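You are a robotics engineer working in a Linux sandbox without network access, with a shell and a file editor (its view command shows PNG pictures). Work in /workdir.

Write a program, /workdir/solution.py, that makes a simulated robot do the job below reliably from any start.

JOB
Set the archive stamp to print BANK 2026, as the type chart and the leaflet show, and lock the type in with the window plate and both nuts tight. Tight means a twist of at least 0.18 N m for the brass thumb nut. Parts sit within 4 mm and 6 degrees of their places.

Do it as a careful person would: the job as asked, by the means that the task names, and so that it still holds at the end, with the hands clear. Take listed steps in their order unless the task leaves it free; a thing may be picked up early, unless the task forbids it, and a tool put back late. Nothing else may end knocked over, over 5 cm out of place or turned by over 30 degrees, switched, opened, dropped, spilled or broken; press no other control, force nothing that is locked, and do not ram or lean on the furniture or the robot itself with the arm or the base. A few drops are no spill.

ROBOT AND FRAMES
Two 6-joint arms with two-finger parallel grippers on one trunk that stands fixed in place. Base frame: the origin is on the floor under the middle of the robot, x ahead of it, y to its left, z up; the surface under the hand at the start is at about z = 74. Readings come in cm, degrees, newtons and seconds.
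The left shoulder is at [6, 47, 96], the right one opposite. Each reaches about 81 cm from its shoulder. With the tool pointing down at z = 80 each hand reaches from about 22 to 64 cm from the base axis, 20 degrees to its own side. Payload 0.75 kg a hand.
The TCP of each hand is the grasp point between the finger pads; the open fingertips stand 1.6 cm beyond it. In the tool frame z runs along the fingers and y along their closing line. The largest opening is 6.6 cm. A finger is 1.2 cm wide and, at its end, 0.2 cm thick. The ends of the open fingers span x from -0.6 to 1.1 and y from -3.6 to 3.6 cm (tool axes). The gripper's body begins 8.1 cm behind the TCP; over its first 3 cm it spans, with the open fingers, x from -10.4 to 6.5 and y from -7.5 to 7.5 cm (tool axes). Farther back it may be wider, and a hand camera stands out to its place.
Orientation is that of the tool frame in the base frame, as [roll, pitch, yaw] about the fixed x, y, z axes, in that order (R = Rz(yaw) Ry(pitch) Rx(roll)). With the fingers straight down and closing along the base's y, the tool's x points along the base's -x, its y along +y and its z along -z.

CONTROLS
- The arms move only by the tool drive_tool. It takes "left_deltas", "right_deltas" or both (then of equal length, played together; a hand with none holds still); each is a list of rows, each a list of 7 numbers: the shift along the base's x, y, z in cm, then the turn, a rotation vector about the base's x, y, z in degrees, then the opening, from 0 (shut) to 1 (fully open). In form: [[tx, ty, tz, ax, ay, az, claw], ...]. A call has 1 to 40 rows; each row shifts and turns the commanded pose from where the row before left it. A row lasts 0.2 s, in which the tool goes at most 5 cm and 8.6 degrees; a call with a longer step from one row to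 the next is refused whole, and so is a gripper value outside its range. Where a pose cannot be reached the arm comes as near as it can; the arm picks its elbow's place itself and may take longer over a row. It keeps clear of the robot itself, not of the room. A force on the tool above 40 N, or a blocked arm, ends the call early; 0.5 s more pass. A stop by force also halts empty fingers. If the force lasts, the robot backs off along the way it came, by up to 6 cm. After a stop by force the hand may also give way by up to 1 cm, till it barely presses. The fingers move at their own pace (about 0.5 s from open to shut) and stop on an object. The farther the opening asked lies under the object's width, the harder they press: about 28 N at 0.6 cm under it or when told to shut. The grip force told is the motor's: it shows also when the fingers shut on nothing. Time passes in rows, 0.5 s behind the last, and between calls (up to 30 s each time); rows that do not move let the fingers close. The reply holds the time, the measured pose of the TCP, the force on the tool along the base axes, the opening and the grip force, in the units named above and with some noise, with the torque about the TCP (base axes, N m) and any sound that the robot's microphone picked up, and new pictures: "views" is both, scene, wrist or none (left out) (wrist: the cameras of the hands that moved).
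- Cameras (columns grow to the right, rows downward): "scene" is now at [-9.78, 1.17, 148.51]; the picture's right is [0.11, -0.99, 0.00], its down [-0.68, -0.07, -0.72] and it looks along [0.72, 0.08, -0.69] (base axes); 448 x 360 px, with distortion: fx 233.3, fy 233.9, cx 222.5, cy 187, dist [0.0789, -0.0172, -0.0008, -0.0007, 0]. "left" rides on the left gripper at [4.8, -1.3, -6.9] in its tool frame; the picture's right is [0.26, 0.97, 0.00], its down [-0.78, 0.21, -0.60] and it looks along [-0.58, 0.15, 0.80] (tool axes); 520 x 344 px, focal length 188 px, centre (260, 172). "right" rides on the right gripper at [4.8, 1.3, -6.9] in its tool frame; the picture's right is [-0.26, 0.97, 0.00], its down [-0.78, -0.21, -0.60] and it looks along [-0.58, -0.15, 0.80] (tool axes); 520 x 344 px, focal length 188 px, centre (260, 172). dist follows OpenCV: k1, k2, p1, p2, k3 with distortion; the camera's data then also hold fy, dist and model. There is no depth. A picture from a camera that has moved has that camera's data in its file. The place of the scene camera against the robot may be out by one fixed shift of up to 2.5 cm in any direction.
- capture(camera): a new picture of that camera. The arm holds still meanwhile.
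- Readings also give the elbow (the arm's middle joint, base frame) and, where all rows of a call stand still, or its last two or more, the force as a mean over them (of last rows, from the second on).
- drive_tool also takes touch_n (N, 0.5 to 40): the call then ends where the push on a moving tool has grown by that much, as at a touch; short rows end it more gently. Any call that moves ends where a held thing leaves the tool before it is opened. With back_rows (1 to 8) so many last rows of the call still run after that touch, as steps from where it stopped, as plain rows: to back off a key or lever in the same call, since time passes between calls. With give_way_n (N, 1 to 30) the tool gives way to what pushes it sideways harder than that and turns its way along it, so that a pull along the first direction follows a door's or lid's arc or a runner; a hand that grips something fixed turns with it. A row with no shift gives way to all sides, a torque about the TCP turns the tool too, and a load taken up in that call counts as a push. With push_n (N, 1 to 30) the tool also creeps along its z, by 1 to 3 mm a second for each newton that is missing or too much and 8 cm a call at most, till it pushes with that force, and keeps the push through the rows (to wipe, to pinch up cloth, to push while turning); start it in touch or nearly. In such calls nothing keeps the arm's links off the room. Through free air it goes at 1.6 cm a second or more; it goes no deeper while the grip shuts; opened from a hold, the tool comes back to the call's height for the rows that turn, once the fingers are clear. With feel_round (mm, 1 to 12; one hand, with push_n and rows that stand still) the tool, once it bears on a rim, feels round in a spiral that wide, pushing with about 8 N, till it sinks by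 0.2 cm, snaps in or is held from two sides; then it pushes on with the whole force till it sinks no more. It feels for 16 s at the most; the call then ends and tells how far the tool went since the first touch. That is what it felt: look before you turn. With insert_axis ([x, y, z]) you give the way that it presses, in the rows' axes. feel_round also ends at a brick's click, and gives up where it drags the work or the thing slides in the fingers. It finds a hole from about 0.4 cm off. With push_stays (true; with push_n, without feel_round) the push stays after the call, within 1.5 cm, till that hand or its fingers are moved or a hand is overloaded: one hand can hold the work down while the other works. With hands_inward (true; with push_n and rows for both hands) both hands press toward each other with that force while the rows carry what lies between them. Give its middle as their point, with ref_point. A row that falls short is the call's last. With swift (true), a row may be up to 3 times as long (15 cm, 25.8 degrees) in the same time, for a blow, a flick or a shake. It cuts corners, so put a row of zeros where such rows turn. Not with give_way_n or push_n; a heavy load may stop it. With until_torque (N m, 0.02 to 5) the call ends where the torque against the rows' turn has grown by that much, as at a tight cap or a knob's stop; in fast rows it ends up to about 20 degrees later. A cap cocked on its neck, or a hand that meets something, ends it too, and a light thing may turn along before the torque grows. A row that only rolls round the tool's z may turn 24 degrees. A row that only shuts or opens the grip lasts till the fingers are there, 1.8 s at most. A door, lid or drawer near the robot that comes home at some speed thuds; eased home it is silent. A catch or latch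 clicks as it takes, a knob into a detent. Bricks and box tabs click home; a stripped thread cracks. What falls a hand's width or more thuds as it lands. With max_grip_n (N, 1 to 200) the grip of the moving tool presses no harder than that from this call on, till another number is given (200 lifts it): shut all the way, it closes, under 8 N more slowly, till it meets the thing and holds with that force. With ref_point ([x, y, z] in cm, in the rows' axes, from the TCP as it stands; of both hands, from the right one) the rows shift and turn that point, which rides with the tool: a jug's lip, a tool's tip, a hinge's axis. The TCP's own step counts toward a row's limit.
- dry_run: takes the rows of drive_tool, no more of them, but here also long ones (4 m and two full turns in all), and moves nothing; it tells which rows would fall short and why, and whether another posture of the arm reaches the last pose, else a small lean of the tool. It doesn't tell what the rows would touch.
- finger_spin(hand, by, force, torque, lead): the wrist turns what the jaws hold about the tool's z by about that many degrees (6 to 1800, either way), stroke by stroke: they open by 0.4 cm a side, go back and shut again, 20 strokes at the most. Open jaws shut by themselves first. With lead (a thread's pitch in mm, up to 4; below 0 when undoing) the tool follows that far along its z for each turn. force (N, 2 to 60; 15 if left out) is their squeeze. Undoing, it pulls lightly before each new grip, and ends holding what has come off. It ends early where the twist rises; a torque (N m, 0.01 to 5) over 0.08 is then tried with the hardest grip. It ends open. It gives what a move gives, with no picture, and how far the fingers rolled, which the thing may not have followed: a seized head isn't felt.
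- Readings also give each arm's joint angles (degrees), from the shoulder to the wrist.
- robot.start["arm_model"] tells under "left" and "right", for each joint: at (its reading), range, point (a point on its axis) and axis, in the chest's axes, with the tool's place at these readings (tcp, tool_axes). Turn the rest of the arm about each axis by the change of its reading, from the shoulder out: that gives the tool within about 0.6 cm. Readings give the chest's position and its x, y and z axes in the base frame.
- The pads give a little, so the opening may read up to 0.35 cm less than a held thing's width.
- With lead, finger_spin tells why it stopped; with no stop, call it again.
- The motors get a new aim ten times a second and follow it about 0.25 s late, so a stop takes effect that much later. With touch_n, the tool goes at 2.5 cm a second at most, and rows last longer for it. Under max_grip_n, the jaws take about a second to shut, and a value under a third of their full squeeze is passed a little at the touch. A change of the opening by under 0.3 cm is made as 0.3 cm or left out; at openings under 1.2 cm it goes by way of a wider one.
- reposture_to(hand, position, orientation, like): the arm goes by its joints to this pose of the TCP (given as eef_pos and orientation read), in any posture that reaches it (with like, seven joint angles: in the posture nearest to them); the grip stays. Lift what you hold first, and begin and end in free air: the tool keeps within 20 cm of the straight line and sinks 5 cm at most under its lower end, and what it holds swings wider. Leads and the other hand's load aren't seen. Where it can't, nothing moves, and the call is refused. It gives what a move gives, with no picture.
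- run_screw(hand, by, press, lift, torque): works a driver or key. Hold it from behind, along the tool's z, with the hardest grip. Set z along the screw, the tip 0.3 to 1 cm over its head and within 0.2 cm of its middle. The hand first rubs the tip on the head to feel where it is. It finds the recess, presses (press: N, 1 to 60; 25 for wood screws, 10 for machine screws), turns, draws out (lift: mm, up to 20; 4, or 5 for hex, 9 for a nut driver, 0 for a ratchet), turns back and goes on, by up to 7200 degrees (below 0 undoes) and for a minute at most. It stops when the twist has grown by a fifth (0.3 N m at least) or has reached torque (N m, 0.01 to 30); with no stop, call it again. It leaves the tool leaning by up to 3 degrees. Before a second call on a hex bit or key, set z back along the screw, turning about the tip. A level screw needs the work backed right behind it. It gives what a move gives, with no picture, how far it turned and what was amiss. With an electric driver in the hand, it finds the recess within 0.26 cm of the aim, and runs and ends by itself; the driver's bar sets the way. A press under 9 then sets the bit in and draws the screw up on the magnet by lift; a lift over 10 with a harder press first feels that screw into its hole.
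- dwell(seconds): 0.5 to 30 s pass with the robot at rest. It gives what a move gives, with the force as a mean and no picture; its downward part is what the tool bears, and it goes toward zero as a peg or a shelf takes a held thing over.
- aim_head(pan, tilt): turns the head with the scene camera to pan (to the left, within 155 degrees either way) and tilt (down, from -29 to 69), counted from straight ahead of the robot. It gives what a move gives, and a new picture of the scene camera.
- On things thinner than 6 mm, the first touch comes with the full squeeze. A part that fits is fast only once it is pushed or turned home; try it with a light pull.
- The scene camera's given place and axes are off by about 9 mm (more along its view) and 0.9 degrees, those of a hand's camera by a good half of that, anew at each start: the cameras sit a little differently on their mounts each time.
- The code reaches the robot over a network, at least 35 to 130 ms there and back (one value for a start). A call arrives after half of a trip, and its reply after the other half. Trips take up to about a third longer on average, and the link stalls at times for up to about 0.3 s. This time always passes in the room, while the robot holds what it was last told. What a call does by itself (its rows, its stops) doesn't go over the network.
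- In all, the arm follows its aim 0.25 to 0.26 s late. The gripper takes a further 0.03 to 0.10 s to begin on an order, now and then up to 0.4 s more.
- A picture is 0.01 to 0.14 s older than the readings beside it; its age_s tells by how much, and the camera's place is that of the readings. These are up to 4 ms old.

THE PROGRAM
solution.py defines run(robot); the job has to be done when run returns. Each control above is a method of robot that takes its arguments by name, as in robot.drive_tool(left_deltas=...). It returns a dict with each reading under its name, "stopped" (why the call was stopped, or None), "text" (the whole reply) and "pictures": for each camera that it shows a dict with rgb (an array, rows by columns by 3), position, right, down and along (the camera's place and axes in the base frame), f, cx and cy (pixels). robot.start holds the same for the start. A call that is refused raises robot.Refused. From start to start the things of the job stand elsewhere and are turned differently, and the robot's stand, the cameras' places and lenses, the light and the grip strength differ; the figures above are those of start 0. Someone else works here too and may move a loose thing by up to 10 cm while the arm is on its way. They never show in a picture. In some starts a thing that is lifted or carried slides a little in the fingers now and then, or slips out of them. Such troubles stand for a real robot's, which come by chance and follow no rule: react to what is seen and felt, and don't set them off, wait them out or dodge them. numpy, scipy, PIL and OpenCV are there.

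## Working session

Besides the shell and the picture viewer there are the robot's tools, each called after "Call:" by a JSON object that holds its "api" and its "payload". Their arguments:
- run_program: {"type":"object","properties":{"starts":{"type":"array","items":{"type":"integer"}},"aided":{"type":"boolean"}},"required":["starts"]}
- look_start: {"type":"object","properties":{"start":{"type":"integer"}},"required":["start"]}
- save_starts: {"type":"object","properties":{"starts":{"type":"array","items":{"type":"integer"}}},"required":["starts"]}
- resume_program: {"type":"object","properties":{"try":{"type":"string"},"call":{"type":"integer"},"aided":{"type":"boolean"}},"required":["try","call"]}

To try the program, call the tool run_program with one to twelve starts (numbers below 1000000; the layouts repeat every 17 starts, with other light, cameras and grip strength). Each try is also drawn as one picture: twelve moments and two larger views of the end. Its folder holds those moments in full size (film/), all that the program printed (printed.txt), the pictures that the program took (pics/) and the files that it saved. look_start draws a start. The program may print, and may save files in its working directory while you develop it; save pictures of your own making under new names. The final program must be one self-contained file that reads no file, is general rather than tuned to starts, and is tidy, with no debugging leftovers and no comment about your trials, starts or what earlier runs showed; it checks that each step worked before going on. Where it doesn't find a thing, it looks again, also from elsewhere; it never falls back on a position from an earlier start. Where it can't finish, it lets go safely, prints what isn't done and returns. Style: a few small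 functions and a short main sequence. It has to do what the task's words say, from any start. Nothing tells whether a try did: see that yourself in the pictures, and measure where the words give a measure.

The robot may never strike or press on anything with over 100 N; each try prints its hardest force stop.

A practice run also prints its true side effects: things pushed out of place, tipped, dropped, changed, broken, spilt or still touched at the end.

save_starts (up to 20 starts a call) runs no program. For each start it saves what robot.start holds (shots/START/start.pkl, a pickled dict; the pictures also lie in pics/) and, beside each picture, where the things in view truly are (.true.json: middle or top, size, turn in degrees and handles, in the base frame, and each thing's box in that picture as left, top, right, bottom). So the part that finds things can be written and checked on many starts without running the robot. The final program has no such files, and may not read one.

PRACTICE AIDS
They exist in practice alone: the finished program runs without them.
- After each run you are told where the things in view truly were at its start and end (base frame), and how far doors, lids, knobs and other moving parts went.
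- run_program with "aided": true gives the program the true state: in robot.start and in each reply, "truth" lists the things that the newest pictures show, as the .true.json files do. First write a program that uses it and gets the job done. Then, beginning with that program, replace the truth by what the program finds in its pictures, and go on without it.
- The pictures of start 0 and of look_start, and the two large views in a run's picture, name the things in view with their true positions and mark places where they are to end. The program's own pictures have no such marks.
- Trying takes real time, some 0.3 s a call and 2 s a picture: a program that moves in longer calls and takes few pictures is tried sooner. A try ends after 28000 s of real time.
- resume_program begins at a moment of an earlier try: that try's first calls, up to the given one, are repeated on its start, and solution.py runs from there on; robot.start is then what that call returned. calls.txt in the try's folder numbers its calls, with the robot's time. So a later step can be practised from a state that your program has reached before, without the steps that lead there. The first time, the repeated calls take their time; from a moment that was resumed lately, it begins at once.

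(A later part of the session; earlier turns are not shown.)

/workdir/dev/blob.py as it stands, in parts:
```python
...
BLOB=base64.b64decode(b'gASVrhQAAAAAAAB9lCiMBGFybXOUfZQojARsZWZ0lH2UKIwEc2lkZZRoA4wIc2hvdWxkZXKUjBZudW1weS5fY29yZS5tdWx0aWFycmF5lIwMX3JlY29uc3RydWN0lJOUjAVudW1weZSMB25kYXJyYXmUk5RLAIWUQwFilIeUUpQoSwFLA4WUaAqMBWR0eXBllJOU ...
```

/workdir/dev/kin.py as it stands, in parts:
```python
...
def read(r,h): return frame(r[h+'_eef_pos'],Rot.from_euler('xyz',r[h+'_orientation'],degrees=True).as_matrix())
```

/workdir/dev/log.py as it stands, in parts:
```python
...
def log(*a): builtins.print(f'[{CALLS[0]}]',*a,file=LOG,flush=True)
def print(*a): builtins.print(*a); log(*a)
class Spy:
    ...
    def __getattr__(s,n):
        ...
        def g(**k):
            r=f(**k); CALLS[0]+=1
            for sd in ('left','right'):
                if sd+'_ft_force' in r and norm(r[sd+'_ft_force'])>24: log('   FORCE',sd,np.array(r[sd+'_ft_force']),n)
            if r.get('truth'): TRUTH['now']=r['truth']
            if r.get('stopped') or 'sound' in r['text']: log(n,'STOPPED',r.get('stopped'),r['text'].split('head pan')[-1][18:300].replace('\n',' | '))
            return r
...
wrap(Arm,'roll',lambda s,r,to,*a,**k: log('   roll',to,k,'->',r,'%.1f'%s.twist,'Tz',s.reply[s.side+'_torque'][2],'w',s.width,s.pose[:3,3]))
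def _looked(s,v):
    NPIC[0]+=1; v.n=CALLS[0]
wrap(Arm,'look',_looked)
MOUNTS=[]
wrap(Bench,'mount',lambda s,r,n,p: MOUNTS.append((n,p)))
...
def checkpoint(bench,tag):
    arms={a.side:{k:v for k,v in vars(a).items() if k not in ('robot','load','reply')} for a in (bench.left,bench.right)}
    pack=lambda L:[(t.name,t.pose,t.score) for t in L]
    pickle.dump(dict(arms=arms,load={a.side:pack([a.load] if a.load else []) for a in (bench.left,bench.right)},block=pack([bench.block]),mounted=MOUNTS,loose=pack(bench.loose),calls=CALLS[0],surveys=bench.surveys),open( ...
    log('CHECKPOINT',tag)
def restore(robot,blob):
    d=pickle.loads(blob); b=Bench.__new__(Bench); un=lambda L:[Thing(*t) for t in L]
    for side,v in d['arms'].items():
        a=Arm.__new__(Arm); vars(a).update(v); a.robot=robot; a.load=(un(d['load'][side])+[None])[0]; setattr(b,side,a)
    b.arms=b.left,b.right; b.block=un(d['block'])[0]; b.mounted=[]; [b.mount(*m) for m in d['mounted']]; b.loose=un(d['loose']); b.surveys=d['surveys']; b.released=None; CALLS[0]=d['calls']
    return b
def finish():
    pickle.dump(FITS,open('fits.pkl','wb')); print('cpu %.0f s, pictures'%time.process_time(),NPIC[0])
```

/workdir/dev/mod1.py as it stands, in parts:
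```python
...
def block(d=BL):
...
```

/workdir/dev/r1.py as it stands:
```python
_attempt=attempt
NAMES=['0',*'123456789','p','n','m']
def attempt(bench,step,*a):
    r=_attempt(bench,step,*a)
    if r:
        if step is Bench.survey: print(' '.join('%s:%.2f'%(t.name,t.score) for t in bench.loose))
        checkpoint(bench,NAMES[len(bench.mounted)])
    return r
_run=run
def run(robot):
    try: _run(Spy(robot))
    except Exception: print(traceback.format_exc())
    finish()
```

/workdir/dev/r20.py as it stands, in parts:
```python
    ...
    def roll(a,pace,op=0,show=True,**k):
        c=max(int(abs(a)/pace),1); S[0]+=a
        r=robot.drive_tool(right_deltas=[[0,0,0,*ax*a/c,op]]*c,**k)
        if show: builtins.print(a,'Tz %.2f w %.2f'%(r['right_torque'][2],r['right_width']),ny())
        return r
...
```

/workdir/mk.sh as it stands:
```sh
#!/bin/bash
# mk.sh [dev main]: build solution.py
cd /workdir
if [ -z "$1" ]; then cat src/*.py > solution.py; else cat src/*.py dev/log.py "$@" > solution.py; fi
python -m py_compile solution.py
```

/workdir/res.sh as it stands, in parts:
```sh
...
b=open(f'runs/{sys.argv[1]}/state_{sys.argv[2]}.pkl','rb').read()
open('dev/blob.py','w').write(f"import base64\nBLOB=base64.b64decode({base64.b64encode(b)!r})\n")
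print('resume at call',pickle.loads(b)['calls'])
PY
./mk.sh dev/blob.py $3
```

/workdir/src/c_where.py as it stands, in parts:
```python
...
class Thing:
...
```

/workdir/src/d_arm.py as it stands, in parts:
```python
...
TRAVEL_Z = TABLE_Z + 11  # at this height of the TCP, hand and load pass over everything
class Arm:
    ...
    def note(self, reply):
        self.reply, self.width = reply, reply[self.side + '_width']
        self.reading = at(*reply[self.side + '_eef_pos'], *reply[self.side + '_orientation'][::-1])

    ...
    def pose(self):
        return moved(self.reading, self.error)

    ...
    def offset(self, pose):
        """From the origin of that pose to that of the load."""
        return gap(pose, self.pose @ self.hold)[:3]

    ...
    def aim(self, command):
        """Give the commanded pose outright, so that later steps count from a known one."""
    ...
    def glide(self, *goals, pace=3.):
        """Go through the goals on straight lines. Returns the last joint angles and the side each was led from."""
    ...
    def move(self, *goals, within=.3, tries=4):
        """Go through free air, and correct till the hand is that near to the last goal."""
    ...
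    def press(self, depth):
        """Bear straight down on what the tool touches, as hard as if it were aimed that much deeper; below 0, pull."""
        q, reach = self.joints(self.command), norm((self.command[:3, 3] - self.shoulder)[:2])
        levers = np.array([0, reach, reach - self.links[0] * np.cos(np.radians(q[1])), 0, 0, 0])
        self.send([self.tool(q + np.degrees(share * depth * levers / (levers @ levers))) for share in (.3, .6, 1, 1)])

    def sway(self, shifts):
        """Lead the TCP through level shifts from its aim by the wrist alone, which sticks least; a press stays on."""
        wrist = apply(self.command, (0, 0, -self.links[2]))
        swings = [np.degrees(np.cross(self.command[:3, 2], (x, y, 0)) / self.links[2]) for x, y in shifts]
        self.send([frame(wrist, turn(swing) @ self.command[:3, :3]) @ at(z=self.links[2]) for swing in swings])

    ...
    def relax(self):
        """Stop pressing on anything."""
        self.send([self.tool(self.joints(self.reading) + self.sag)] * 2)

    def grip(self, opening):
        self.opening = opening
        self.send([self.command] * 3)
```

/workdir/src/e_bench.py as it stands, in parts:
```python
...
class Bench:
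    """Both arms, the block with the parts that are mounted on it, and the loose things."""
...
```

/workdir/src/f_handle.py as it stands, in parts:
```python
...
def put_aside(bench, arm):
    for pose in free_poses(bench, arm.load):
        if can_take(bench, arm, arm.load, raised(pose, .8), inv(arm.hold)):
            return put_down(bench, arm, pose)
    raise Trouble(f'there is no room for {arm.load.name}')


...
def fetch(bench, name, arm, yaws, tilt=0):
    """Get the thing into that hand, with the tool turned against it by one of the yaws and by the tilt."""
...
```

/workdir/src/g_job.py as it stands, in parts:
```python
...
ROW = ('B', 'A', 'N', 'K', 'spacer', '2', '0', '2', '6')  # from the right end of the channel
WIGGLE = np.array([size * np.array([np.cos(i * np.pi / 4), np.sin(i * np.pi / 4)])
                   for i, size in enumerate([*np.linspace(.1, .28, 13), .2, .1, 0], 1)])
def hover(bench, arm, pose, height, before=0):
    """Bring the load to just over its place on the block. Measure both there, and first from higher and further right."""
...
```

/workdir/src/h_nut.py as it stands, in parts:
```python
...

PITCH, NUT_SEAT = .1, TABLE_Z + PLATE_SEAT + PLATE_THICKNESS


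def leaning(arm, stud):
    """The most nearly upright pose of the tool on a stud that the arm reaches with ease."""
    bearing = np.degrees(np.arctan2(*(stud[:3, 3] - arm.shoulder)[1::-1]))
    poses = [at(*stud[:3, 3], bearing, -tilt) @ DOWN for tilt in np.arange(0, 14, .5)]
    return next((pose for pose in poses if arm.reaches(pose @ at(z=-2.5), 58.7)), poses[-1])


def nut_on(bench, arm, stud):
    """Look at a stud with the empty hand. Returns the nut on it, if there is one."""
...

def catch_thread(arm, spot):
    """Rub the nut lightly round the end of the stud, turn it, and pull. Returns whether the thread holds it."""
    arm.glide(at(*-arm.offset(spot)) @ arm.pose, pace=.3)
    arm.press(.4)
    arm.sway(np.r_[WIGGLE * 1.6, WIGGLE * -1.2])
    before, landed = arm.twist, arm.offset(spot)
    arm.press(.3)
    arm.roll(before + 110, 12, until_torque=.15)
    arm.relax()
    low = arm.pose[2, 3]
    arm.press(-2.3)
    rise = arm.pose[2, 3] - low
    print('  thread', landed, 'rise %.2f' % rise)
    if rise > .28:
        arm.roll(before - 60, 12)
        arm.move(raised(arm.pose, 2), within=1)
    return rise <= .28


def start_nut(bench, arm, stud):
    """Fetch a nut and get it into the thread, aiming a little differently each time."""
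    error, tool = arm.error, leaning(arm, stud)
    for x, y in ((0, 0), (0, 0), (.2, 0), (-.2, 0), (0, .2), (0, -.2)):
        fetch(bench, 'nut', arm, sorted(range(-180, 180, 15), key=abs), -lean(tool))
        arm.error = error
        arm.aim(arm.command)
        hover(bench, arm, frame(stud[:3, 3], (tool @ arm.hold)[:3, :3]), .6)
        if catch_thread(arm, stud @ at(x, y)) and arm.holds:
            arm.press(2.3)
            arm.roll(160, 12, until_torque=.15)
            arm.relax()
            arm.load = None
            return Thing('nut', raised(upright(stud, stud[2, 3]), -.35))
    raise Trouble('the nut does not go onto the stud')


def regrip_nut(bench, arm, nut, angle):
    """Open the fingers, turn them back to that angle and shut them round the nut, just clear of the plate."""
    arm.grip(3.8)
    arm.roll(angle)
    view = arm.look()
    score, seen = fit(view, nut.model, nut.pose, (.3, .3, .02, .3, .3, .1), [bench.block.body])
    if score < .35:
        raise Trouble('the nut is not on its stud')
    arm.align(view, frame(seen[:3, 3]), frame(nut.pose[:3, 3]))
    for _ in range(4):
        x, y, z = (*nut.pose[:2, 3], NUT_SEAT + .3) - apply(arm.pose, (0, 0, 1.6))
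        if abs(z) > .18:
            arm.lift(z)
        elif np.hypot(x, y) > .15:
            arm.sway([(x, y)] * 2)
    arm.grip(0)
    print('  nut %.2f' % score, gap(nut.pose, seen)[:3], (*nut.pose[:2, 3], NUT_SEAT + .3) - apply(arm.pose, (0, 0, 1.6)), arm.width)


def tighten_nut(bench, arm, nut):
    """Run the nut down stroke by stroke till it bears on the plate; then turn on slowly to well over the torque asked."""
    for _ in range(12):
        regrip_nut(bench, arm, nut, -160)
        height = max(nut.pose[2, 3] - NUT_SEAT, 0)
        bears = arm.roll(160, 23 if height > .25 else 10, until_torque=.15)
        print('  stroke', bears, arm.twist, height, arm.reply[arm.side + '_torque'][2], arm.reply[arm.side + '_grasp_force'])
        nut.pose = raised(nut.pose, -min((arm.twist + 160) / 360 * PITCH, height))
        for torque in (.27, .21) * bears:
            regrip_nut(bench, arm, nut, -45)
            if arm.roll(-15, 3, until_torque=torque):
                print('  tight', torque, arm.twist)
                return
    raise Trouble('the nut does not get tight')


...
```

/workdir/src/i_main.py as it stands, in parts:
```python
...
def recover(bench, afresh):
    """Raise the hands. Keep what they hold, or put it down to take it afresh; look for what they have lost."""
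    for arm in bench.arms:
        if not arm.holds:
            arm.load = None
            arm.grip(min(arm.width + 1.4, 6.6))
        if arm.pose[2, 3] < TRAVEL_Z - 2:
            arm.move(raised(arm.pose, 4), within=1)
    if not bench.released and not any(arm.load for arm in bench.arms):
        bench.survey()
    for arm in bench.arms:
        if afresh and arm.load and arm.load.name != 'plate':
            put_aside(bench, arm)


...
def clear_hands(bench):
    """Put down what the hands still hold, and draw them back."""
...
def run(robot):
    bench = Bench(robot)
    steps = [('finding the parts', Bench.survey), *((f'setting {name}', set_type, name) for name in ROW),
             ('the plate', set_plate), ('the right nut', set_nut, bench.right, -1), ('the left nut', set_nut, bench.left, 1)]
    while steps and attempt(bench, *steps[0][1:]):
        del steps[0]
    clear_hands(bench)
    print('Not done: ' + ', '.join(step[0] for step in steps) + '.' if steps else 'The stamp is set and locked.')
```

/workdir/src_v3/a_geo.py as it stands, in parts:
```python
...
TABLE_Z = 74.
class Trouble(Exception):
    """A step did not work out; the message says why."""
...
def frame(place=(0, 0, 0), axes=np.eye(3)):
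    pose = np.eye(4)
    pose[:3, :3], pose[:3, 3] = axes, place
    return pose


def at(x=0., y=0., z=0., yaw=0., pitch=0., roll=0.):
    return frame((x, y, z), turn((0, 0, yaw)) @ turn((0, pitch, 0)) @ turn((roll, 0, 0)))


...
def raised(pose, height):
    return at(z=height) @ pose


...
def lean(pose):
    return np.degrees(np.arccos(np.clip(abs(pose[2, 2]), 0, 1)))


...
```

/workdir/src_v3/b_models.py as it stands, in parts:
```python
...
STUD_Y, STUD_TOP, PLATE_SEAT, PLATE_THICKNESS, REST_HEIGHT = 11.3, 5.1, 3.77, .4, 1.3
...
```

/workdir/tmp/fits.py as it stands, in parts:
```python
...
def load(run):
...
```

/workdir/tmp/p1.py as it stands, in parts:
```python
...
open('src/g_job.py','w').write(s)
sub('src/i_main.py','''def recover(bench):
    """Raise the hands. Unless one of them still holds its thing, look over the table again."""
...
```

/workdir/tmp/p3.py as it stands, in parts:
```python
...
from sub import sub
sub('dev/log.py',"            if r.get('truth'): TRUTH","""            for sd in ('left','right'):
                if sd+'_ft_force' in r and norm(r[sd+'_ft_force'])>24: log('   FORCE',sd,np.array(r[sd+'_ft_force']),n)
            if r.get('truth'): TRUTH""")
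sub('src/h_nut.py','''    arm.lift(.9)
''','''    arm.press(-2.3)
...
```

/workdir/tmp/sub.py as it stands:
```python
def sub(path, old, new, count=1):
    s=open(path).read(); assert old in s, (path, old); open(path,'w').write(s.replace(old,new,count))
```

Call:
{"api": "resume_program", "payload": {"try": "051_start4", "call": 422, "aided": true}}

```text
start 4: the program ran to its end; ended at 861 s after 98 calls; force stops 0; side effects: stamp nut is still touched; picture: runs/055_start4/film.png
truly, at the start (base frame, cm): letter b type middle [37.3, 27.4, 75.3], turned -61.0 degrees; letter a type middle [35.0, -12.7, 75.3], turned -122.0 degrees; letter n type middle [30.8, 43.5, 75.3], turned -87.0 degrees; letter k type middle [40.1, -12.1, 75.3], turned -94.0 degrees; type spacer middle [30.4, 20.6, 75.0], turned -122.0 degrees; figure two type middle [56.4, -4.0, 75.3], turned -111.0 degrees; figure nought type middle [53.3, 21.3, 75.3], turned -91.0 degrees; figure two type middle [51.6, 36.3, 75.3], turned -60.0 degrees; figure six type middle [54.1, -10.1, 75.3], turned -101.0 degrees; window plate middle [60.1, 33.8, 75.5], turned -91.0 degrees; brass thumb nut middle [61.6, -5.4, 74.5], turned 65.0 degrees; brass thumb nut middle [58.3, -17.9, 74.5], turned 117.0 degrees; figure five type middle [43.0, 36.5, 75.3], turned -86.0 degrees; letter x type middle [49.0, -16.5, 75.3], turned -97.0 degrees; stamp block middle [45.0, 10.0, 76.6], turned -90.0 degrees; plate rest middle [60.1, 33.8, 74.6], turned -91.0 degrees
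truly, at the end (base frame, cm): letter b type middle [45.0, 3.3, 78.3], turned -90.0 degrees; letter a type middle [45.0, 5.2, 78.3], turned -90.0 degrees; letter n type middle [45.0, 7.1, 78.3], turned -90.0 degrees; letter k type middle [45.1, 8.9, 78.3], turned -90.0 degrees; type spacer middle [45.1, 10.3, 78.0], turned -90.0 degrees; figure two type middle [45.0, 14.8, 78.3], turned -90.0 degrees; figure nought type middle [45.1, 13.2, 78.3], turned -90.0 degrees; figure two type middle [45.0, 11.6, 78.3], turned -90.0 degrees; figure six type middle [45.0, 16.4, 78.3], turned -90.0 degrees; window plate middle [45.0, 10.0, 78.0], turned -90.0 degrees; brass thumb nut middle [61.6, -5.4, 74.5], turned 65.0 degrees; brass thumb nut middle [45.1, -1.4, 78.7], turned 93.0 degrees; stamp block middle [45.1, 9.9, 76.6], turned -90.0 degrees; letter x type middle [49.0, -16.5, 75.3], turned -97.0 degrees; figure five type middle [43.0, 36.5, 75.3], turned -86.0 degrees; plate rest middle [60.1, 33.8, 74.6], turned -91.0 degrees
lean 4.332108422331686
run Tz 0.12 q 7 yaw 149 z 78.9 t0
spin3 Tz 0.04 q -17 yaw 145 z 78.7 t0
spin3 Tz 0.09 q -14 yaw 143 z 78.7 t0
spin3 Tz 0.07 q -11 yaw 140 z 78.7 t0
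spin3 Tz 0.12 q -8 yaw 137 z 78.7 t0
spin3 Tz 0.16 q -5 yaw 134 z 78.7 t0
spin3 Tz 0.19 q -2 yaw 131 z 78.7 t0
spin3 Tz 0.29 q 1 yaw 129 z 78.7 t0
spin3 Tz 0.25 q 4 yaw 127 z 78.7 t0
spin30 Tz 0.28 q 10 yaw 126 z 78.8 t0
spin30 Tz 0.04 q 10 yaw 123 z 79.1 t1
roll slow Tz 0.20 q 14 yaw 93 z 78.8 t0
roll fast Tz 0.13 q 14 yaw 93 z 78.7 t0
roll slow Tz 0.15 q 104 yaw 93 z 78.7 t0
roll fast Tz 0.19 q 103 yaw 93 z 78.7 t0
roll slow Tz 0.31 q -76 yaw 93 z 78.7 t0
roll fast Tz 0.26 q -76 yaw 93 z 78.7 t0
Traceback (most recent call last):
  File "solution.py", line 1345, in run
    regrip_nut(bench,arm,nut,-20); spin(32,8); say('spin fast')
                                   ~~~~^^^^^^
  File "solution.py", line 1335, in spin
    arm.send([arm.tool(arm.joints(frame(mid,turn(-up*a))@frame(-mid)@r)+off) for a in np.linspace(0,by,n+1)[1:]])
    ~~~~~~~~^^^^^^^^^^^^^^^^^^^^^^^^^^^^^^^^^^^^^^^^^^^^^^^^^^^^^^^^^^^^^^^^^^^^^^^^^^^^^^^^^^^^^^^^^^^^^^^^^^^^^
  File "solution.py", line 622, in send
    raise Trouble(reason)
<run_path>.Trouble: stopped in row 4 (right hand): the held thing left the tool; the commanded pose is now the measured one
```

```bash
cd /workdir && python - <<'EOF'
exec(open('tmp/sub.py').read())
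s=open('src/h_nut.py').read()
i=s.index('def tighten_nut')
s=s[:i]+'''def wring_nut(bench, arm, nut):
    """Turn the nut on in small steps, till it is amply tight or the fingers slip. Returns the greatest torque met."""
    regrip_nut(bench, arm, nut, -45)
    torques = []
    for angle in range(-40, 6, 5):
        arm.roll(angle, 3)
        torques.append(-arm.reading[:3, 2] @ arm.reply[arm.side + '_torque'])
        if torques[-1] > TIGHT + .1:
            break
    print('  wring', np.array(torques), arm.reply[arm.side + '_grasp_force'])
    return max(torques)


def tighten_nut(bench, arm, nut, bears):
    """Run the nut down in long strokes till it bears on the plate, then wring it till it is tight twice in a row."""
    torque = 0
    for _ in range(22):
        if bears:
            before, torque = torque, wring_nut(bench, arm, nut)
            if min(before, torque) > TIGHT:
                return
            bears = torque > .16
        else:
            regrip_nut(bench, arm, nut, -165)  # a whole number of the nut's twelve flats back
            height = max(nut.pose[2, 3] - NUT_SEAT, 0)
            bears = arm.roll(165, 23 if height > .25 else 10, until_torque=.13)
            nut.pose = raised(nut.pose, -min((arm.twist + 165) / 360 * PITCH, height))
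            print('  stroke', bears, '%.0f %.2f' % (arm.twist, height))
    raise Trouble('the nut does not get tight')


def set_nut(bench, arm, side):
    """Screw a nut onto the stud on that side, unless one is there, and make it tight."""
    stud = bench.block.pose @ at(0, side * STUD_Y, STUD_TOP)
    nut = None if arm.load else nut_on(bench, arm, stud)
    if nut:
        arm.opening = 3.8
        arm.move(at(*stud[:2, 3], NUT_SEAT + .6) @ frame(axes=leaning(arm, stud)[:3, :3]) @ at(z=-1.6), within=.2)
    tighten_nut(bench, arm, nut or start_nut(bench, arm, stud), bears=bool(nut))
    arm.grip(3.8)
    arm.move(raised(arm.pose, 4), within=1)
    nut = nut_on(bench, arm, stud)
    print('  NUT', nut and nut.pose[2, 3] - NUT_SEAT)
    if not nut or nut.pose[2, 3] > NUT_SEAT + .3:
        raise Trouble('the nut does not sit on the plate')
'''
open('src/h_nut.py','w').write(s)
sub('src/h_nut.py',"PITCH, NUT_SEAT = .1, TABLE_Z + PLATE_SEAT + PLATE_THICKNESS\n","PITCH, NUT_SEAT = .1, TABLE_Z + PLATE_SEAT + PLATE_THICKNESS\nTIGHT = .18 + .05  # N m: the twist asked for, and the wrist's own friction\n")
sub('src/h_nut.py',"arm.roll(160, 12, until_torque=.15)\n            arm.relax()","arm.roll(165, 12, until_torque=.15)\n            arm.relax()")
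sub('src/i_main.py','''        if arm.pose[2, 3] < TRAVEL_Z - 2:
''','''        if arm.pose[2, 3] < TRAVEL_Z - 2:
            if arm.load and arm.load.name == 'nut':
                arm.roll(-100, 12)  # out of the thread, if it is in
''')
sub('src/i_main.py','''('the plate', set_plate), ('the right nut', set_nut, bench.right, -1), ('the left nut', set_nut, bench.left, 1)]''','''('the plate', set_plate), ('the right nut', set_nut, bench.right, -1), ('the left nut', set_nut, bench.left, 1),
             ('checking the right nut', set_nut, bench.right, -1), ('checking the left nut', set_nut, bench.left, 1)]''')
open('dev/r1.py','w').write('''_attempt=attempt
NAMES=['0',*'123456789','p','n','m','N','M']; DONE=[0]
def attempt(bench,step,*a):
    r=_attempt(bench,step,*a)
    if r:
        if step is Bench.survey: log(' '.join('%s:%.2f'%(t.name,t.score) for t in bench.loose))
        checkpoint(bench,NAMES[DONE[0]]); DONE[0]+=1
    return r
_run=run
def run(robot):
    try: _run(Spy(robot))
    except Exception: builtins.print(traceback.format_exc())
    finish()
''')
open('dev/r2.py','w').write('''NAMES=['0',*'123456789','p','n','m','N','M']
def run(robot):
    robot=Spy(robot)
    try:
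        bench=restore(robot,BLOB)
        for a in bench.arms: a.note(robot.start)
        steps=[*((set_type,name) for name in ROW),(set_plate,)]+[(set_nut,bench.right,-1),(set_nut,bench.left,1)]*2
        for k in range(NAMES.index(TAG),len(steps)):
            if not attempt(bench,*steps[k]): builtins.print('GAVE UP'); break
            checkpoint(bench,NAMES[k+1])
        clear_hands(bench)
    except Exception: builtins.print(traceback.format_exc())
    finish()
''')
sub('res.sh','''BLOB=base64.b64decode({base64.b64encode(b)!r})\\n")''','''BLOB=base64.b64decode({base64.b64encode(b)!r})\\nTAG={sys.argv[2]!r}\\n")''')
sub('dev/log.py','''def print(*a): builtins.print(*a); log(*a)''','''LOUD=('Trouble','Not done','The stamp','cpu')
def print(*a):
    log(*a)
    if str(a[0]).startswith(LOUD): builtins.print(f'[{CALLS[0]}]',*a)''')
sub('dev/log.py','''def _looked(s,v):
''','''def _looked(s,v):
    t=TRUTH.get('cap')
    if t: log('   truth nuts',[(x['centre'],x['yaw'],x['tilt']) for x in t if x['name'].startswith('brass') and x['centre'][2]>76])
''')
sub('dev/log.py','''if r.get('truth'): TRUTH['now']=r['truth']''','''if r.get('truth'): TRUTH['now']=r['truth']
            if n=='capture': TRUTH['cap']=r.get('truth')''')
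EOF
python -c "
import pickle;d=pickle.load(open('shots/0/start.pkl','rb'));print(d['arm_model']['right']['range'])"; ./res.sh 043_start4 p dev/r2.py
```

```text
[[-175.0, 175.0], [-104.0, 70.0], [0.0, 0.0], [2.0, 178.0], [-175.0, 175.0], [-105.0, 126.0], [-175.0, 175.0]]
resume at call 335
```

Call:
{"api": "resume_program", "payload": {"try": "043_start4", "call": 335, "aided": true}}

```text
start 4: the program ran to its end; ended at 1304 s after 370 calls; force stops 0; side effects: none; picture: runs/056_start4/film.png
truly, at the start (base frame, cm): letter b type middle [37.3, 27.4, 75.3], turned -61.0 degrees; letter a type middle [35.0, -12.7, 75.3], turned -122.0 degrees; letter n type middle [30.8, 43.5, 75.3], turned -87.0 degrees; letter k type middle [40.1, -12.1, 75.3], turned -94.0 degrees; type spacer middle [30.4, 20.6, 75.0], turned -122.0 degrees; figure two type middle [56.4, -4.0, 75.3], turned -111.0 degrees; figure nought type middle [53.3, 21.3, 75.3], turned -91.0 degrees; figure two type middle [51.6, 36.3, 75.3], turned -60.0 degrees; figure six type middle [54.1, -10.1, 75.3], turned -101.0 degrees; window plate middle [60.1, 33.8, 75.5], turned -91.0 degrees; brass thumb nut middle [61.6, -5.4, 74.5], turned 65.0 degrees; brass thumb nut middle [58.3, -17.9, 74.5], turned 117.0 degrees; figure five type middle [43.0, 36.5, 75.3], turned -86.0 degrees; letter x type middle [49.0, -16.5, 75.3], turned -97.0 degrees; stamp block middle [45.0, 10.0, 76.6], turned -90.0 degrees; plate rest middle [60.1, 33.8, 74.6], turned -91.0 degrees
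truly, at the end (base frame, cm): letter b type middle [44.9, 3.5, 78.3], turned -90.0 degrees; letter a type middle [45.0, 5.3, 78.3], turned -90.0 degrees; letter n type middle [45.0, 7.2, 78.3], turned -90.0 degrees; letter k type middle [45.0, 9.0, 78.3], turned -90.0 degrees; figure two type middle [45.0, 14.9, 78.3], turned -90.0 degrees; figure nought type middle [45.0, 13.3, 78.3], turned -90.0 degrees; figure two type middle [45.0, 11.7, 78.3], turned -90.0 degrees; figure six type middle [45.0, 16.5, 78.3], turned -90.0 degrees; window plate middle [44.9, 10.1, 78.0], turned -90.0 degrees; brass thumb nut middle [45.1, 21.3, 78.7], turned -1.0 degrees; brass thumb nut middle [45.0, -1.3, 78.7], turned 154.0 degrees; figure five type middle [43.0, 36.5, 75.3], turned -86.0 degrees; plate rest middle [60.1, 33.8, 74.6], turned -91.0 degrees; letter x type middle [49.0, -16.5, 75.3], turned -97.0 degrees; stamp block middle [45.0, 10.0, 76.6], turned -90.0 degrees
[544] Trouble: the nut does not go onto the stud.
[705] cpu 40 s, pictures 56
```

```bash
cd /workdir && r=$(ls -d runs/* | tail -1); grep "wring\|stroke\|thread\|NUT\|truth nuts\|Trouble\|CHECK\|STOPPED\|FORCE" $r/dev.txt | cut -c1-150
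```

```text
[338]    truth nuts []
[340]    truth nuts []
[342]    truth nuts []
[348]    truth nuts [([44.9, -1.1, 82.8], 168.0, 2)]
[350]    truth nuts [([44.7, -1.1, 80.3], 168.0, 2)]
[357]   thread [0.13 -0.31 -0.62] rise 0.17
[363]    truth nuts [([45.0, -1.4, 79.3], -10.0, 0)]
[365]   stroke False 164 0.58
[368]    truth nuts [([45.0, -1.4, 79.2], 20.0, 0)]
[370]   stroke False 165 0.49
[373]    truth nuts [([45.0, -1.4, 79.1], 50.0, 0)]
[375]   stroke False 164 0.40
[378]    truth nuts [([44.9, -1.4, 79.0], 80.0, 0)]
[380]   stroke False 164 0.31
[383]    truth nuts [([45.0, -1.4, 78.9], 111.0, 0)]
[385]   stroke False 164 0.21
[388]    truth nuts [([45.0, -1.4, 78.8], 141.0, 0)]
[390]   stroke False 164 0.12
[393]    truth nuts [([45.0, -1.4, 78.7], 172.0, 0)]
[395] drive_tool STOPPED stopped in row 3 (right hand): the torque grew by the amount asked; the commanded pose is now the measured one ] | stopped in
[396]   stroke True -151 0.03
[399]    truth nuts [([45.0, -1.4, 78.7], 157.0, 0)]
[412]    FORCE right [-14.60 -20.10 0.10] drive_tool
[414]    FORCE right [-16.70 -19.50 1.20] drive_tool
[414]   wring [0.09 0.10 0.17 0.20 0.29 0.11 0.15 0.22 0.02 0.10] 20.5
[417]    truth nuts [([45.1, -1.2, 78.7], 156.0, 0)]
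[429]   wring [0.09 0.03 0.18 0.30 0.31 0.23 0.19 0.38] 19.7
[433]    truth nuts [([45.1, -1.2, 78.7], 155.0, 0)]
[433]   NUT 0.05133233430673556
[433] CHECKPOINT n
[436]    truth nuts [([45.1, -1.2, 78.7], 155.0, 0)]
[439]    truth nuts [([45.1, -1.2, 78.7], 155.0, 0)]
[441]    truth nuts [([45.1, -1.2, 78.7], 155.0, 0)]
[447]    truth nuts [([45.1, -1.2, 78.7], 155.0, 0)]
[455]    truth nuts [([45.1, -1.2, 78.7], 155.0, 0)]
[457]    truth nuts [([45.1, -1.2, 78.7], 155.0, 0)]
[463]    truth nuts [([45.3, 21.2, 82.8], 0.0, 3), ([45.1, -1.2, 78.7], 155.0, 0)]
[465]    truth nuts [([45.0, 21.5, 80.2], 0.0, 2), ([45.1, -1.2, 78.7], 155.0, 0)]
[472]   thread [-0.18 -0.01 -0.22] rise 0.41
[477]    truth nuts [([45.0, 21.3, 82.4], 9.0, 7), ([45.0, -1.4, 78.7], 155.0, 0)]
[479]    truth nuts [([44.8, 21.3, 80.5], 8.0, 4), ([45.0, -1.4, 78.7], 155.0, 0)]
[486]   thread [-0.35 -0.00 -0.32] rise 1.40
[491]    truth nuts [([44.8, 21.5, 82.8], 12.0, 8), ([45.0, -1.4, 78.7], 155.0, 0)]
[493]    truth nuts [([44.9, 21.3, 80.2], 11.0, 4), ([45.0, -1.4, 78.7], 155.0, 0)]
[500]   thread [-0.10 -0.08 -0.32] rise 0.46
[505]    truth nuts [([44.8, 21.6, 82.3], 11.0, 2), ([45.1, -1.4, 78.7], 155.0, 0)]
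[507]    truth nuts [([44.8, 21.3, 80.5], 11.0, 5), ([45.1, -1.4, 78.7], 155.0, 0)]
[514]   thread [-0.32 0.04 -0.35] rise 1.24
[519]    truth nuts [([44.8, 21.5, 82.7], 14.0, 18), ([45.1, -1.4, 78.7], 156.0, 0)]
[521]    truth nuts [([44.7, 21.4, 80.4], 14.0, 18), ([45.1, -1.4, 78.7], 156.0, 0)]
[528]   thread [-0.34 0.28 -0.46] rise 1.28
[533]    truth nuts [([44.6, 21.7, 82.6], 18.0, 34), ([45.1, -1.4, 78.7], 156.0, 0)]
[535]    truth nuts [([44.8, 21.5, 80.2], 17.0, 31), ([45.1, -1.4, 78.7], 156.0, 0)]
[542]   thread [0.01 -0.31 -0.08] rise 1.12
[544] Trouble: the nut does not go onto the stud.
[547]    truth nuts [([45.1, -1.4, 78.7], 155.0, 0)]
[553]    truth nuts [([45.1, -1.4, 78.7], 155.0, 0)]
[555]    truth nuts [([45.1, -1.4, 78.7], 155.0, 0)]
[562]    truth nuts [([45.2, 21.2, 82.9], 11.0, 2), ([45.1, -1.4, 78.7], 155.0, 0)]
[564]    truth nuts [([44.9, 21.3, 80.3], 11.0, 1), ([45.1, -1.4, 78.7], 155.0, 0)]
[571]   thread [-0.12 0.06 -0.47] rise 0.18
[577]    truth nuts [([45.0, 21.4, 79.3], -151.0, 0), ([45.0, -1.2, 78.7], 156.0, 0)]
[581]   stroke False 164 0.58
[584]    truth nuts [([44.9, 21.2, 79.2], -120.0, 0), ([45.1, -1.4, 78.7], 156.0, 0)]
[587]   stroke False 164 0.49
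[590]    truth nuts [([44.9, 21.3, 79.1], -90.0, 0), ([45.1, -1.3, 78.7], 156.0, 0)]
[592]   stroke False 164 0.40
[595]    truth nuts [([45.0, 21.3, 79.0], -59.0, 0), ([45.1, -1.3, 78.7], 156.0, 0)]
[597]   stroke False 164 0.31
[600]    truth nuts [([44.9, 21.3, 78.9], -29.0, 0), ([45.1, -1.3, 78.7], 156.0, 0)]
[602]   stroke False 164 0.21
[605]    truth nuts [([44.9, 21.3, 78.8], 1.0, 0), ([45.1, -1.3, 78.7], 156.0, 0)]
[607]   stroke False 164 0.12
[610]    truth nuts [([44.9, 21.4, 78.7], 31.0, 0), ([45.0, -1.2, 78.7], 156.0, 0)]
[612] drive_tool STOPPED stopped in row 4 (left hand): the torque grew by the amount asked; the commanded pose is now the measured one ] | stopped in 
[613]   stroke True -134 0.03
[616]    truth nuts [([45.0, 21.4, 78.7], 3.0, 0), ([45.0, -1.2, 78.7], 156.0, 0)]
[625]   wring [0.24 0.26 0.23 0.03 0.16 0.23 0.34] 19.4
[628]    truth nuts [([45.1, 21.3, 78.7], 1.0, 0), ([45.0, -1.3, 78.7], 155.0, 0)]
[639]   wring [0.27 0.32 0.15 0.22 0.26 0.14 0.17 0.08 0.20 0.32] 20.3
[643]    truth nuts [([45.1, 21.3, 78.7], 0.0, 0), ([45.0, -1.3, 78.7], 155.0, 0)]
[643]   NUT 0.20853705317483673
[643] CHECKPOINT m
[646]    truth nuts [([45.1, 21.3, 78.7], 0.0, 0), ([45.0, -1.3, 78.7], 155.0, 0)]
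[650]    truth nuts [([45.1, 21.3, 78.7], 0.0, 0), ([45.0, -1.3, 78.7], 155.0, 0)]
[656]    FORCE right [-16.30 -20.00 0.00] drive_tool
[657]   wring [0.16 0.08 0.13 0.30 0.36] 20.1
[660]    truth nuts [([45.1, 21.4, 78.7], 0.0, 0), ([45.0, -1.2, 78.7], 155.0, 0)]
[669]   wring [0.17 0.13 0.13 0.33] 19.9
[673]    truth nuts [([45.1, 21.4, 78.7], 0.0, 0), ([44.9, -1.2, 78.7], 154.0, 0)]
[673]   NUT 0.027421352645262687
[673] CHECKPOINT N
[676]    truth nuts [([45.1, 21.4, 78.7], 0.0, 0), ([44.9, -1.2, 78.7], 154.0, 0)]
[680]    truth nuts [([45.1, 21.4, 78.7], 0.0, 0), ([44.9, -1.2, 78.7], 154.0, 0)]
[684]   wring [0.23 0.33] 20.2
[687]    truth nuts [([45.1, 21.4, 78.7], 0.0, 0), ([44.9, -1.2, 78.7], 154.0, 0)]
[698]   wring [0.29 0.31 0.20 0.31 0.32 0.34] 19.4
[702]    truth nuts [([45.1, 21.3, 78.7], -1.0, 0), ([45.0, -1.3, 78.7], 154.0, 0)]
[702]   NUT 0.21070927093629166
[702] CHECKPOINT M
```

```bash
cd /workdir && awk -F'[][]' '$2>=461 && $2<=543' runs/056_start4/dev.txt | grep -v "fit block\|^.*recognise" | sed 's/ sag.*//; s/, (\[45.[01], -1.[0-9], 78.7.*//' | cut -c1-130
```

```text
[462]   l to [44.25 21.47 83.87] off [0.26 -0.19 0.28 -0.27 0.07 0.11] w 2.52
[463]    truth nuts [([45.3, 21.2, 82.8], 0.0, 3)
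[463]    error l [-0.66 -0.43 -0.18 2.31 -1.74 -0.89]
[463]    fit nut 0.79 [0.19 0.02 0.01 0.06 -0.69 0.00]
[464]   l to [44.09 21.54 81.56] off [0.12 -0.04 0.09 0.07 -0.16 0.27] w 2.52
[465]    truth nuts [([45.0, 21.5, 80.2], 0.0, 2)
[465]    error l [-0.78 -0.40 -0.13 2.45 -1.59 -0.93]
[465]    fit nut 0.75 [-0.01 -0.00 0.02 0.05 0.09 0.02]
[466]   l to [44.11 21.53 80.94] off [0.03 -0.06 0.16 -0.22 -0.14 0.05] w 2.52
[470]    roll 112.94062660580838 {'until_torque': 0.15} -> False 112.4 Tz -0.01 w 2.43 [44.31 21.59 80.71]
[472]   thread [-0.18 -0.01 -0.22] rise 0.41
[473]    roll -57.05937339419162 {} -> False -56.7 Tz -0.03 w 2.46 [45.14 21.08 82.26]
[474]   l to [45.14 21.08 84.26] off [0.12 -0.06 0.10 -0.00 0.22 0.11] w 2.46
[476]   l to [44.09 21.55 83.84] off [-0.05 -0.06 0.05 -0.04 0.06 -0.29] w 2.46
[477]    truth nuts [([45.0, 21.3, 82.4], 9.0, 7)
[477]    error l [-0.63 -0.26 -0.27 1.85 -1.60 -0.90]
[477]    fit nut 0.75 [0.22 -0.00 -0.21 -0.18 6.05 -0.01]
[478]   l to [43.72 21.78 81.70] off [0.07 0.03 0.06 0.06 -0.02 -0.01] w 2.46
[479]    truth nuts [([44.8, 21.3, 80.5], 8.0, 4)
[479]    error l [-0.71 -0.36 -0.22 1.61 -1.20 -1.16]
[479]    fit nut 0.76 [-0.01 -0.01 0.01 -0.14 0.27 0.01]
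[480]   l to [43.75 21.80 81.09] off [-0.20 0.00 -0.04 0.18 0.27 0.01] w 2.46
[484]    roll 112.82515434652174 {'until_torque': 0.15} -> False 112.4 Tz 0.09 w 2.43 [43.56 22.26 80.53]
[486]   thread [-0.35 -0.00 -0.32] rise 1.40
[487]    roll -57.174845653478265 {} -> False -56.6 Tz -0.04 w 2.43 [44.43 21.65 82.17]
[488]   l to [44.43 21.65 84.17] off [0.06 -0.03 0.02 -0.05 -0.14 0.19] w 2.43
[490]   l to [43.92 21.67 84.04] off [-0.09 0.01 -0.10 0.18 0.02 -0.08] w 2.43
[491]    truth nuts [([44.8, 21.5, 82.8], 12.0, 8)
[491]    error l [-0.70 -0.26 -0.26 1.88 -1.67 -0.84]
[491]    fit nut 0.66 [-0.05 0.01 0.42 0.02 -4.63 0.01]
[492]   l to [44.03 21.59 81.33] off [-0.06 -0.07 0.03 -0.11 -0.03 -0.07] w 2.43
[493]    truth nuts [([44.9, 21.3, 80.2], 11.0, 4)
[493]    error l [-0.76 -0.20 -0.32 1.81 -1.64 -0.93]
[493]    fit nut 0.72 [0.01 -0.01 0.02 0.04 -6.14 0.04]
[494]   l to [44.23 21.61 80.72] off [-0.09 -0.04 0.09 -0.15 0.04 -0.15] w 2.43
[498]    roll 112.50571958727484 {'until_torque': 0.15} -> False 112.2 Tz -0.01 w 2.46 [44.39 21.58 80.33]
[500]   thread [-0.10 -0.08 -0.32] rise 0.46
[501]    roll -57.49428041272516 {} -> False -56.6 Tz -0.04 w 2.46 [45.05 21.20 81.60]
[502]   l to [45.05 21.20 83.60] off [-0.01 0.05 -0.00 -0.06 -0.14 0.30] w 2.46
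[504]   l to [43.92 21.68 83.60] off [-0.02 0.02 -0.06 0.26 0.32 0.03] w 2.46
[505]    truth nuts [([44.8, 21.6, 82.3], 11.0, 2)
[505]    error l [-0.66 -0.26 -0.27 1.82 -1.61 -0.94]
[505]    fit nut 0.83 [-0.04 0.01 -0.19 -0.05 4.20 0.06]
[506]   l to [43.82 21.72 81.46] off [0.12 -0.03 0.15 -0.32 -0.21 0.04] w 2.46
[507]    truth nuts [([44.8, 21.3, 80.5], 11.0, 5)
[507]    error l [-0.77 -0.30 -0.23 1.66 -1.41 -1.15]
[507]    fit nut 0.78 [-0.05 -0.00 0.06 -0.04 0.36 -0.03]
[508]   l to [43.67 21.71 80.80] off [-0.04 0.04 0.01 0.19 0.13 -0.05] w 2.46
[512]    roll 112.91948501641282 {'until_torque': 0.15} -> False 112.2 Tz 0.06 w 2.43 [43.77 22.63 80.26]
[514]   thread [-0.32 0.04 -0.35] rise 1.24
[515]    roll -57.08051498358718 {} -> False -56.7 Tz -0.07 w 2.43 [44.60 22.05 81.80]
[516]   l to [44.60 22.05 83.80] off [-0.02 0.04 0.07 -0.05 -0.13 -0.01] w 2.43
[518]   l to [43.98 21.63 83.73] off [-0.07 -0.05 -0.09 -0.18 0.03 -0.19] w 2.43
[519]    truth nuts [([44.8, 21.5, 82.7], 14.0, 18)
[519]    error l [-0.51 -0.26 -0.34 1.81 -1.08 -1.11]
[519]    fit nut 0.68 [0.08 0.04 0.26 -0.02 -0.12 -0.01]
[520]   l to [43.89 21.63 81.16] off [0.05 0.04 0.04 0.35 -0.17 0.21] w 2.43
[521]    truth nuts [([44.7, 21.4, 80.4], 14.0, 18)
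[521]    error l [-0.57 -0.27 -0.32 1.66 -0.82 -1.21]
[521]    fit nut 0.73 [-0.00 0.01 0.00 -0.02 0.23 -0.01]
[522]   l to [43.89 21.81 80.56] off [-0.11 -0.08 -0.05 0.06 0.08 -0.02] w 2.43
[526]    roll 111.12601680754275 {'until_torque': 0.15} -> False 110.3 Tz 0.16 w 2.43 [44.09 22.96 79.80]
[528]   thread [-0.34 0.28 -0.46] rise 1.28
[529]    roll -58.87398319245725 {} -> False -58.7 Tz 0.01 w 2.43 [45.05 22.45 81.31]
[530]   l to [45.05 22.45 83.31] off [0.12 -0.04 -0.02 -0.05 -0.14 0.20] w 2.43
[532]   l to [43.88 21.62 83.46] off [-0.05 0.07 -0.06 0.15 0.16 0.02] w 2.43
[533]    truth nuts [([44.6, 21.7, 82.6], 18.0, 34)
[533]    error l [-0.51 -0.27 -0.30 1.82 -1.07 -1.17]
[533]    fit nut 0.63 [-0.19 -0.00 0.22 0.01 -3.84 0.03]
[534]   l to [44.11 21.47 80.95] off [0.09 0.07 0.00 0.13 -0.03 0.14] w 2.43
[535]    truth nuts [([44.8, 21.5, 80.2], 17.0, 31)
[535]    error l [-0.56 -0.22 -0.39 1.75 -0.93 -1.18]
[535]    fit nut 0.70 [0.06 -0.01 -0.00 0.03 -8.08 -0.00]
[536]   l to [44.07 21.30 80.35] off [0.12 0.08 0.15 -0.09 -0.09 -0.10] w 2.43
[540]    roll 110.97489255619122 {'until_torque': 0.15} -> False 110.6 Tz 0.09 w 2.43 [44.21 21.30 80.28]
[542]   thread [0.01 -0.31 -0.08] rise 1.12
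[543]    roll -59.02510744380878 {} -> False -58.4 Tz -0.02 w 2.43 [44.98 20.80 81.67]
```

```bash
cd /workdir && python - <<'EOF'
exec(open('tmp/sub.py').read())
s=open('src/h_nut.py').read()
i=s.index('def catch_thread'); j=s.index('def regrip_nut')
s=s[:i]+'''def catch_thread(arm, stud):
    """Rub the nut lightly round the end of the stud, turn it, and pull. Returns whether the thread holds it."""
    arm.glide(at(*-arm.offset(stud)) @ arm.pose, pace=.3)
    arm.press(.4)
    arm.sway(np.r_[WIGGLE * 1.6, WIGGLE * -1.2])
    before, landed = arm.twist, arm.offset(stud)
    arm.press(.3)
    arm.roll(before + 110, 12, until_torque=.15)
    arm.relax()
    low = arm.pose[2, 3]
    arm.press(-2.3)
    caught = arm.pose[2, 3] - low < .7 and arm.holds
    print('  thread', landed, 'rise %.2f' % (arm.pose[2, 3] - low), inv(arm.hold)[:3, 3], arm.hold[:3, 3])
    if caught:
        arm.press(2.3)
    else:
        arm.roll(before - 60, 12)
        arm.move(raised(arm.pose, 2), within=1)
    return caught


def start_nut(bench, arm, stud):
    """Fetch a nut and get it into the thread. After a miss it may sit askew in the fingers, so take it afresh."""
    error, tool = arm.error, leaning(arm, stud)
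    for _ in range(4):
        fetch(bench, 'nut', arm, sorted(range(-180, 180, 15), key=abs), -lean(tool))
        arm.error = error
        arm.aim(arm.command)
        hover(bench, arm, frame(stud[:3, 3], (tool @ arm.hold)[:3, :3]), .6)
        if catch_thread(arm, stud):
            arm.roll(165, 12, until_torque=.15)
            arm.relax()
            arm.load = None
            return Thing('nut', raised(stud, -.35))
        put_aside(bench, arm)
    raise Trouble('the nut does not go onto the stud')


'''+s[j:]
s=s.replace("nut.pose[2, 3] > NUT_SEAT + .3","nut.pose[2, 3] > NUT_SEAT + .4")
open('src/h_nut.py','w').write(s)
EOF
./mk.sh dev/r1.py
```

```text
(no output)
```

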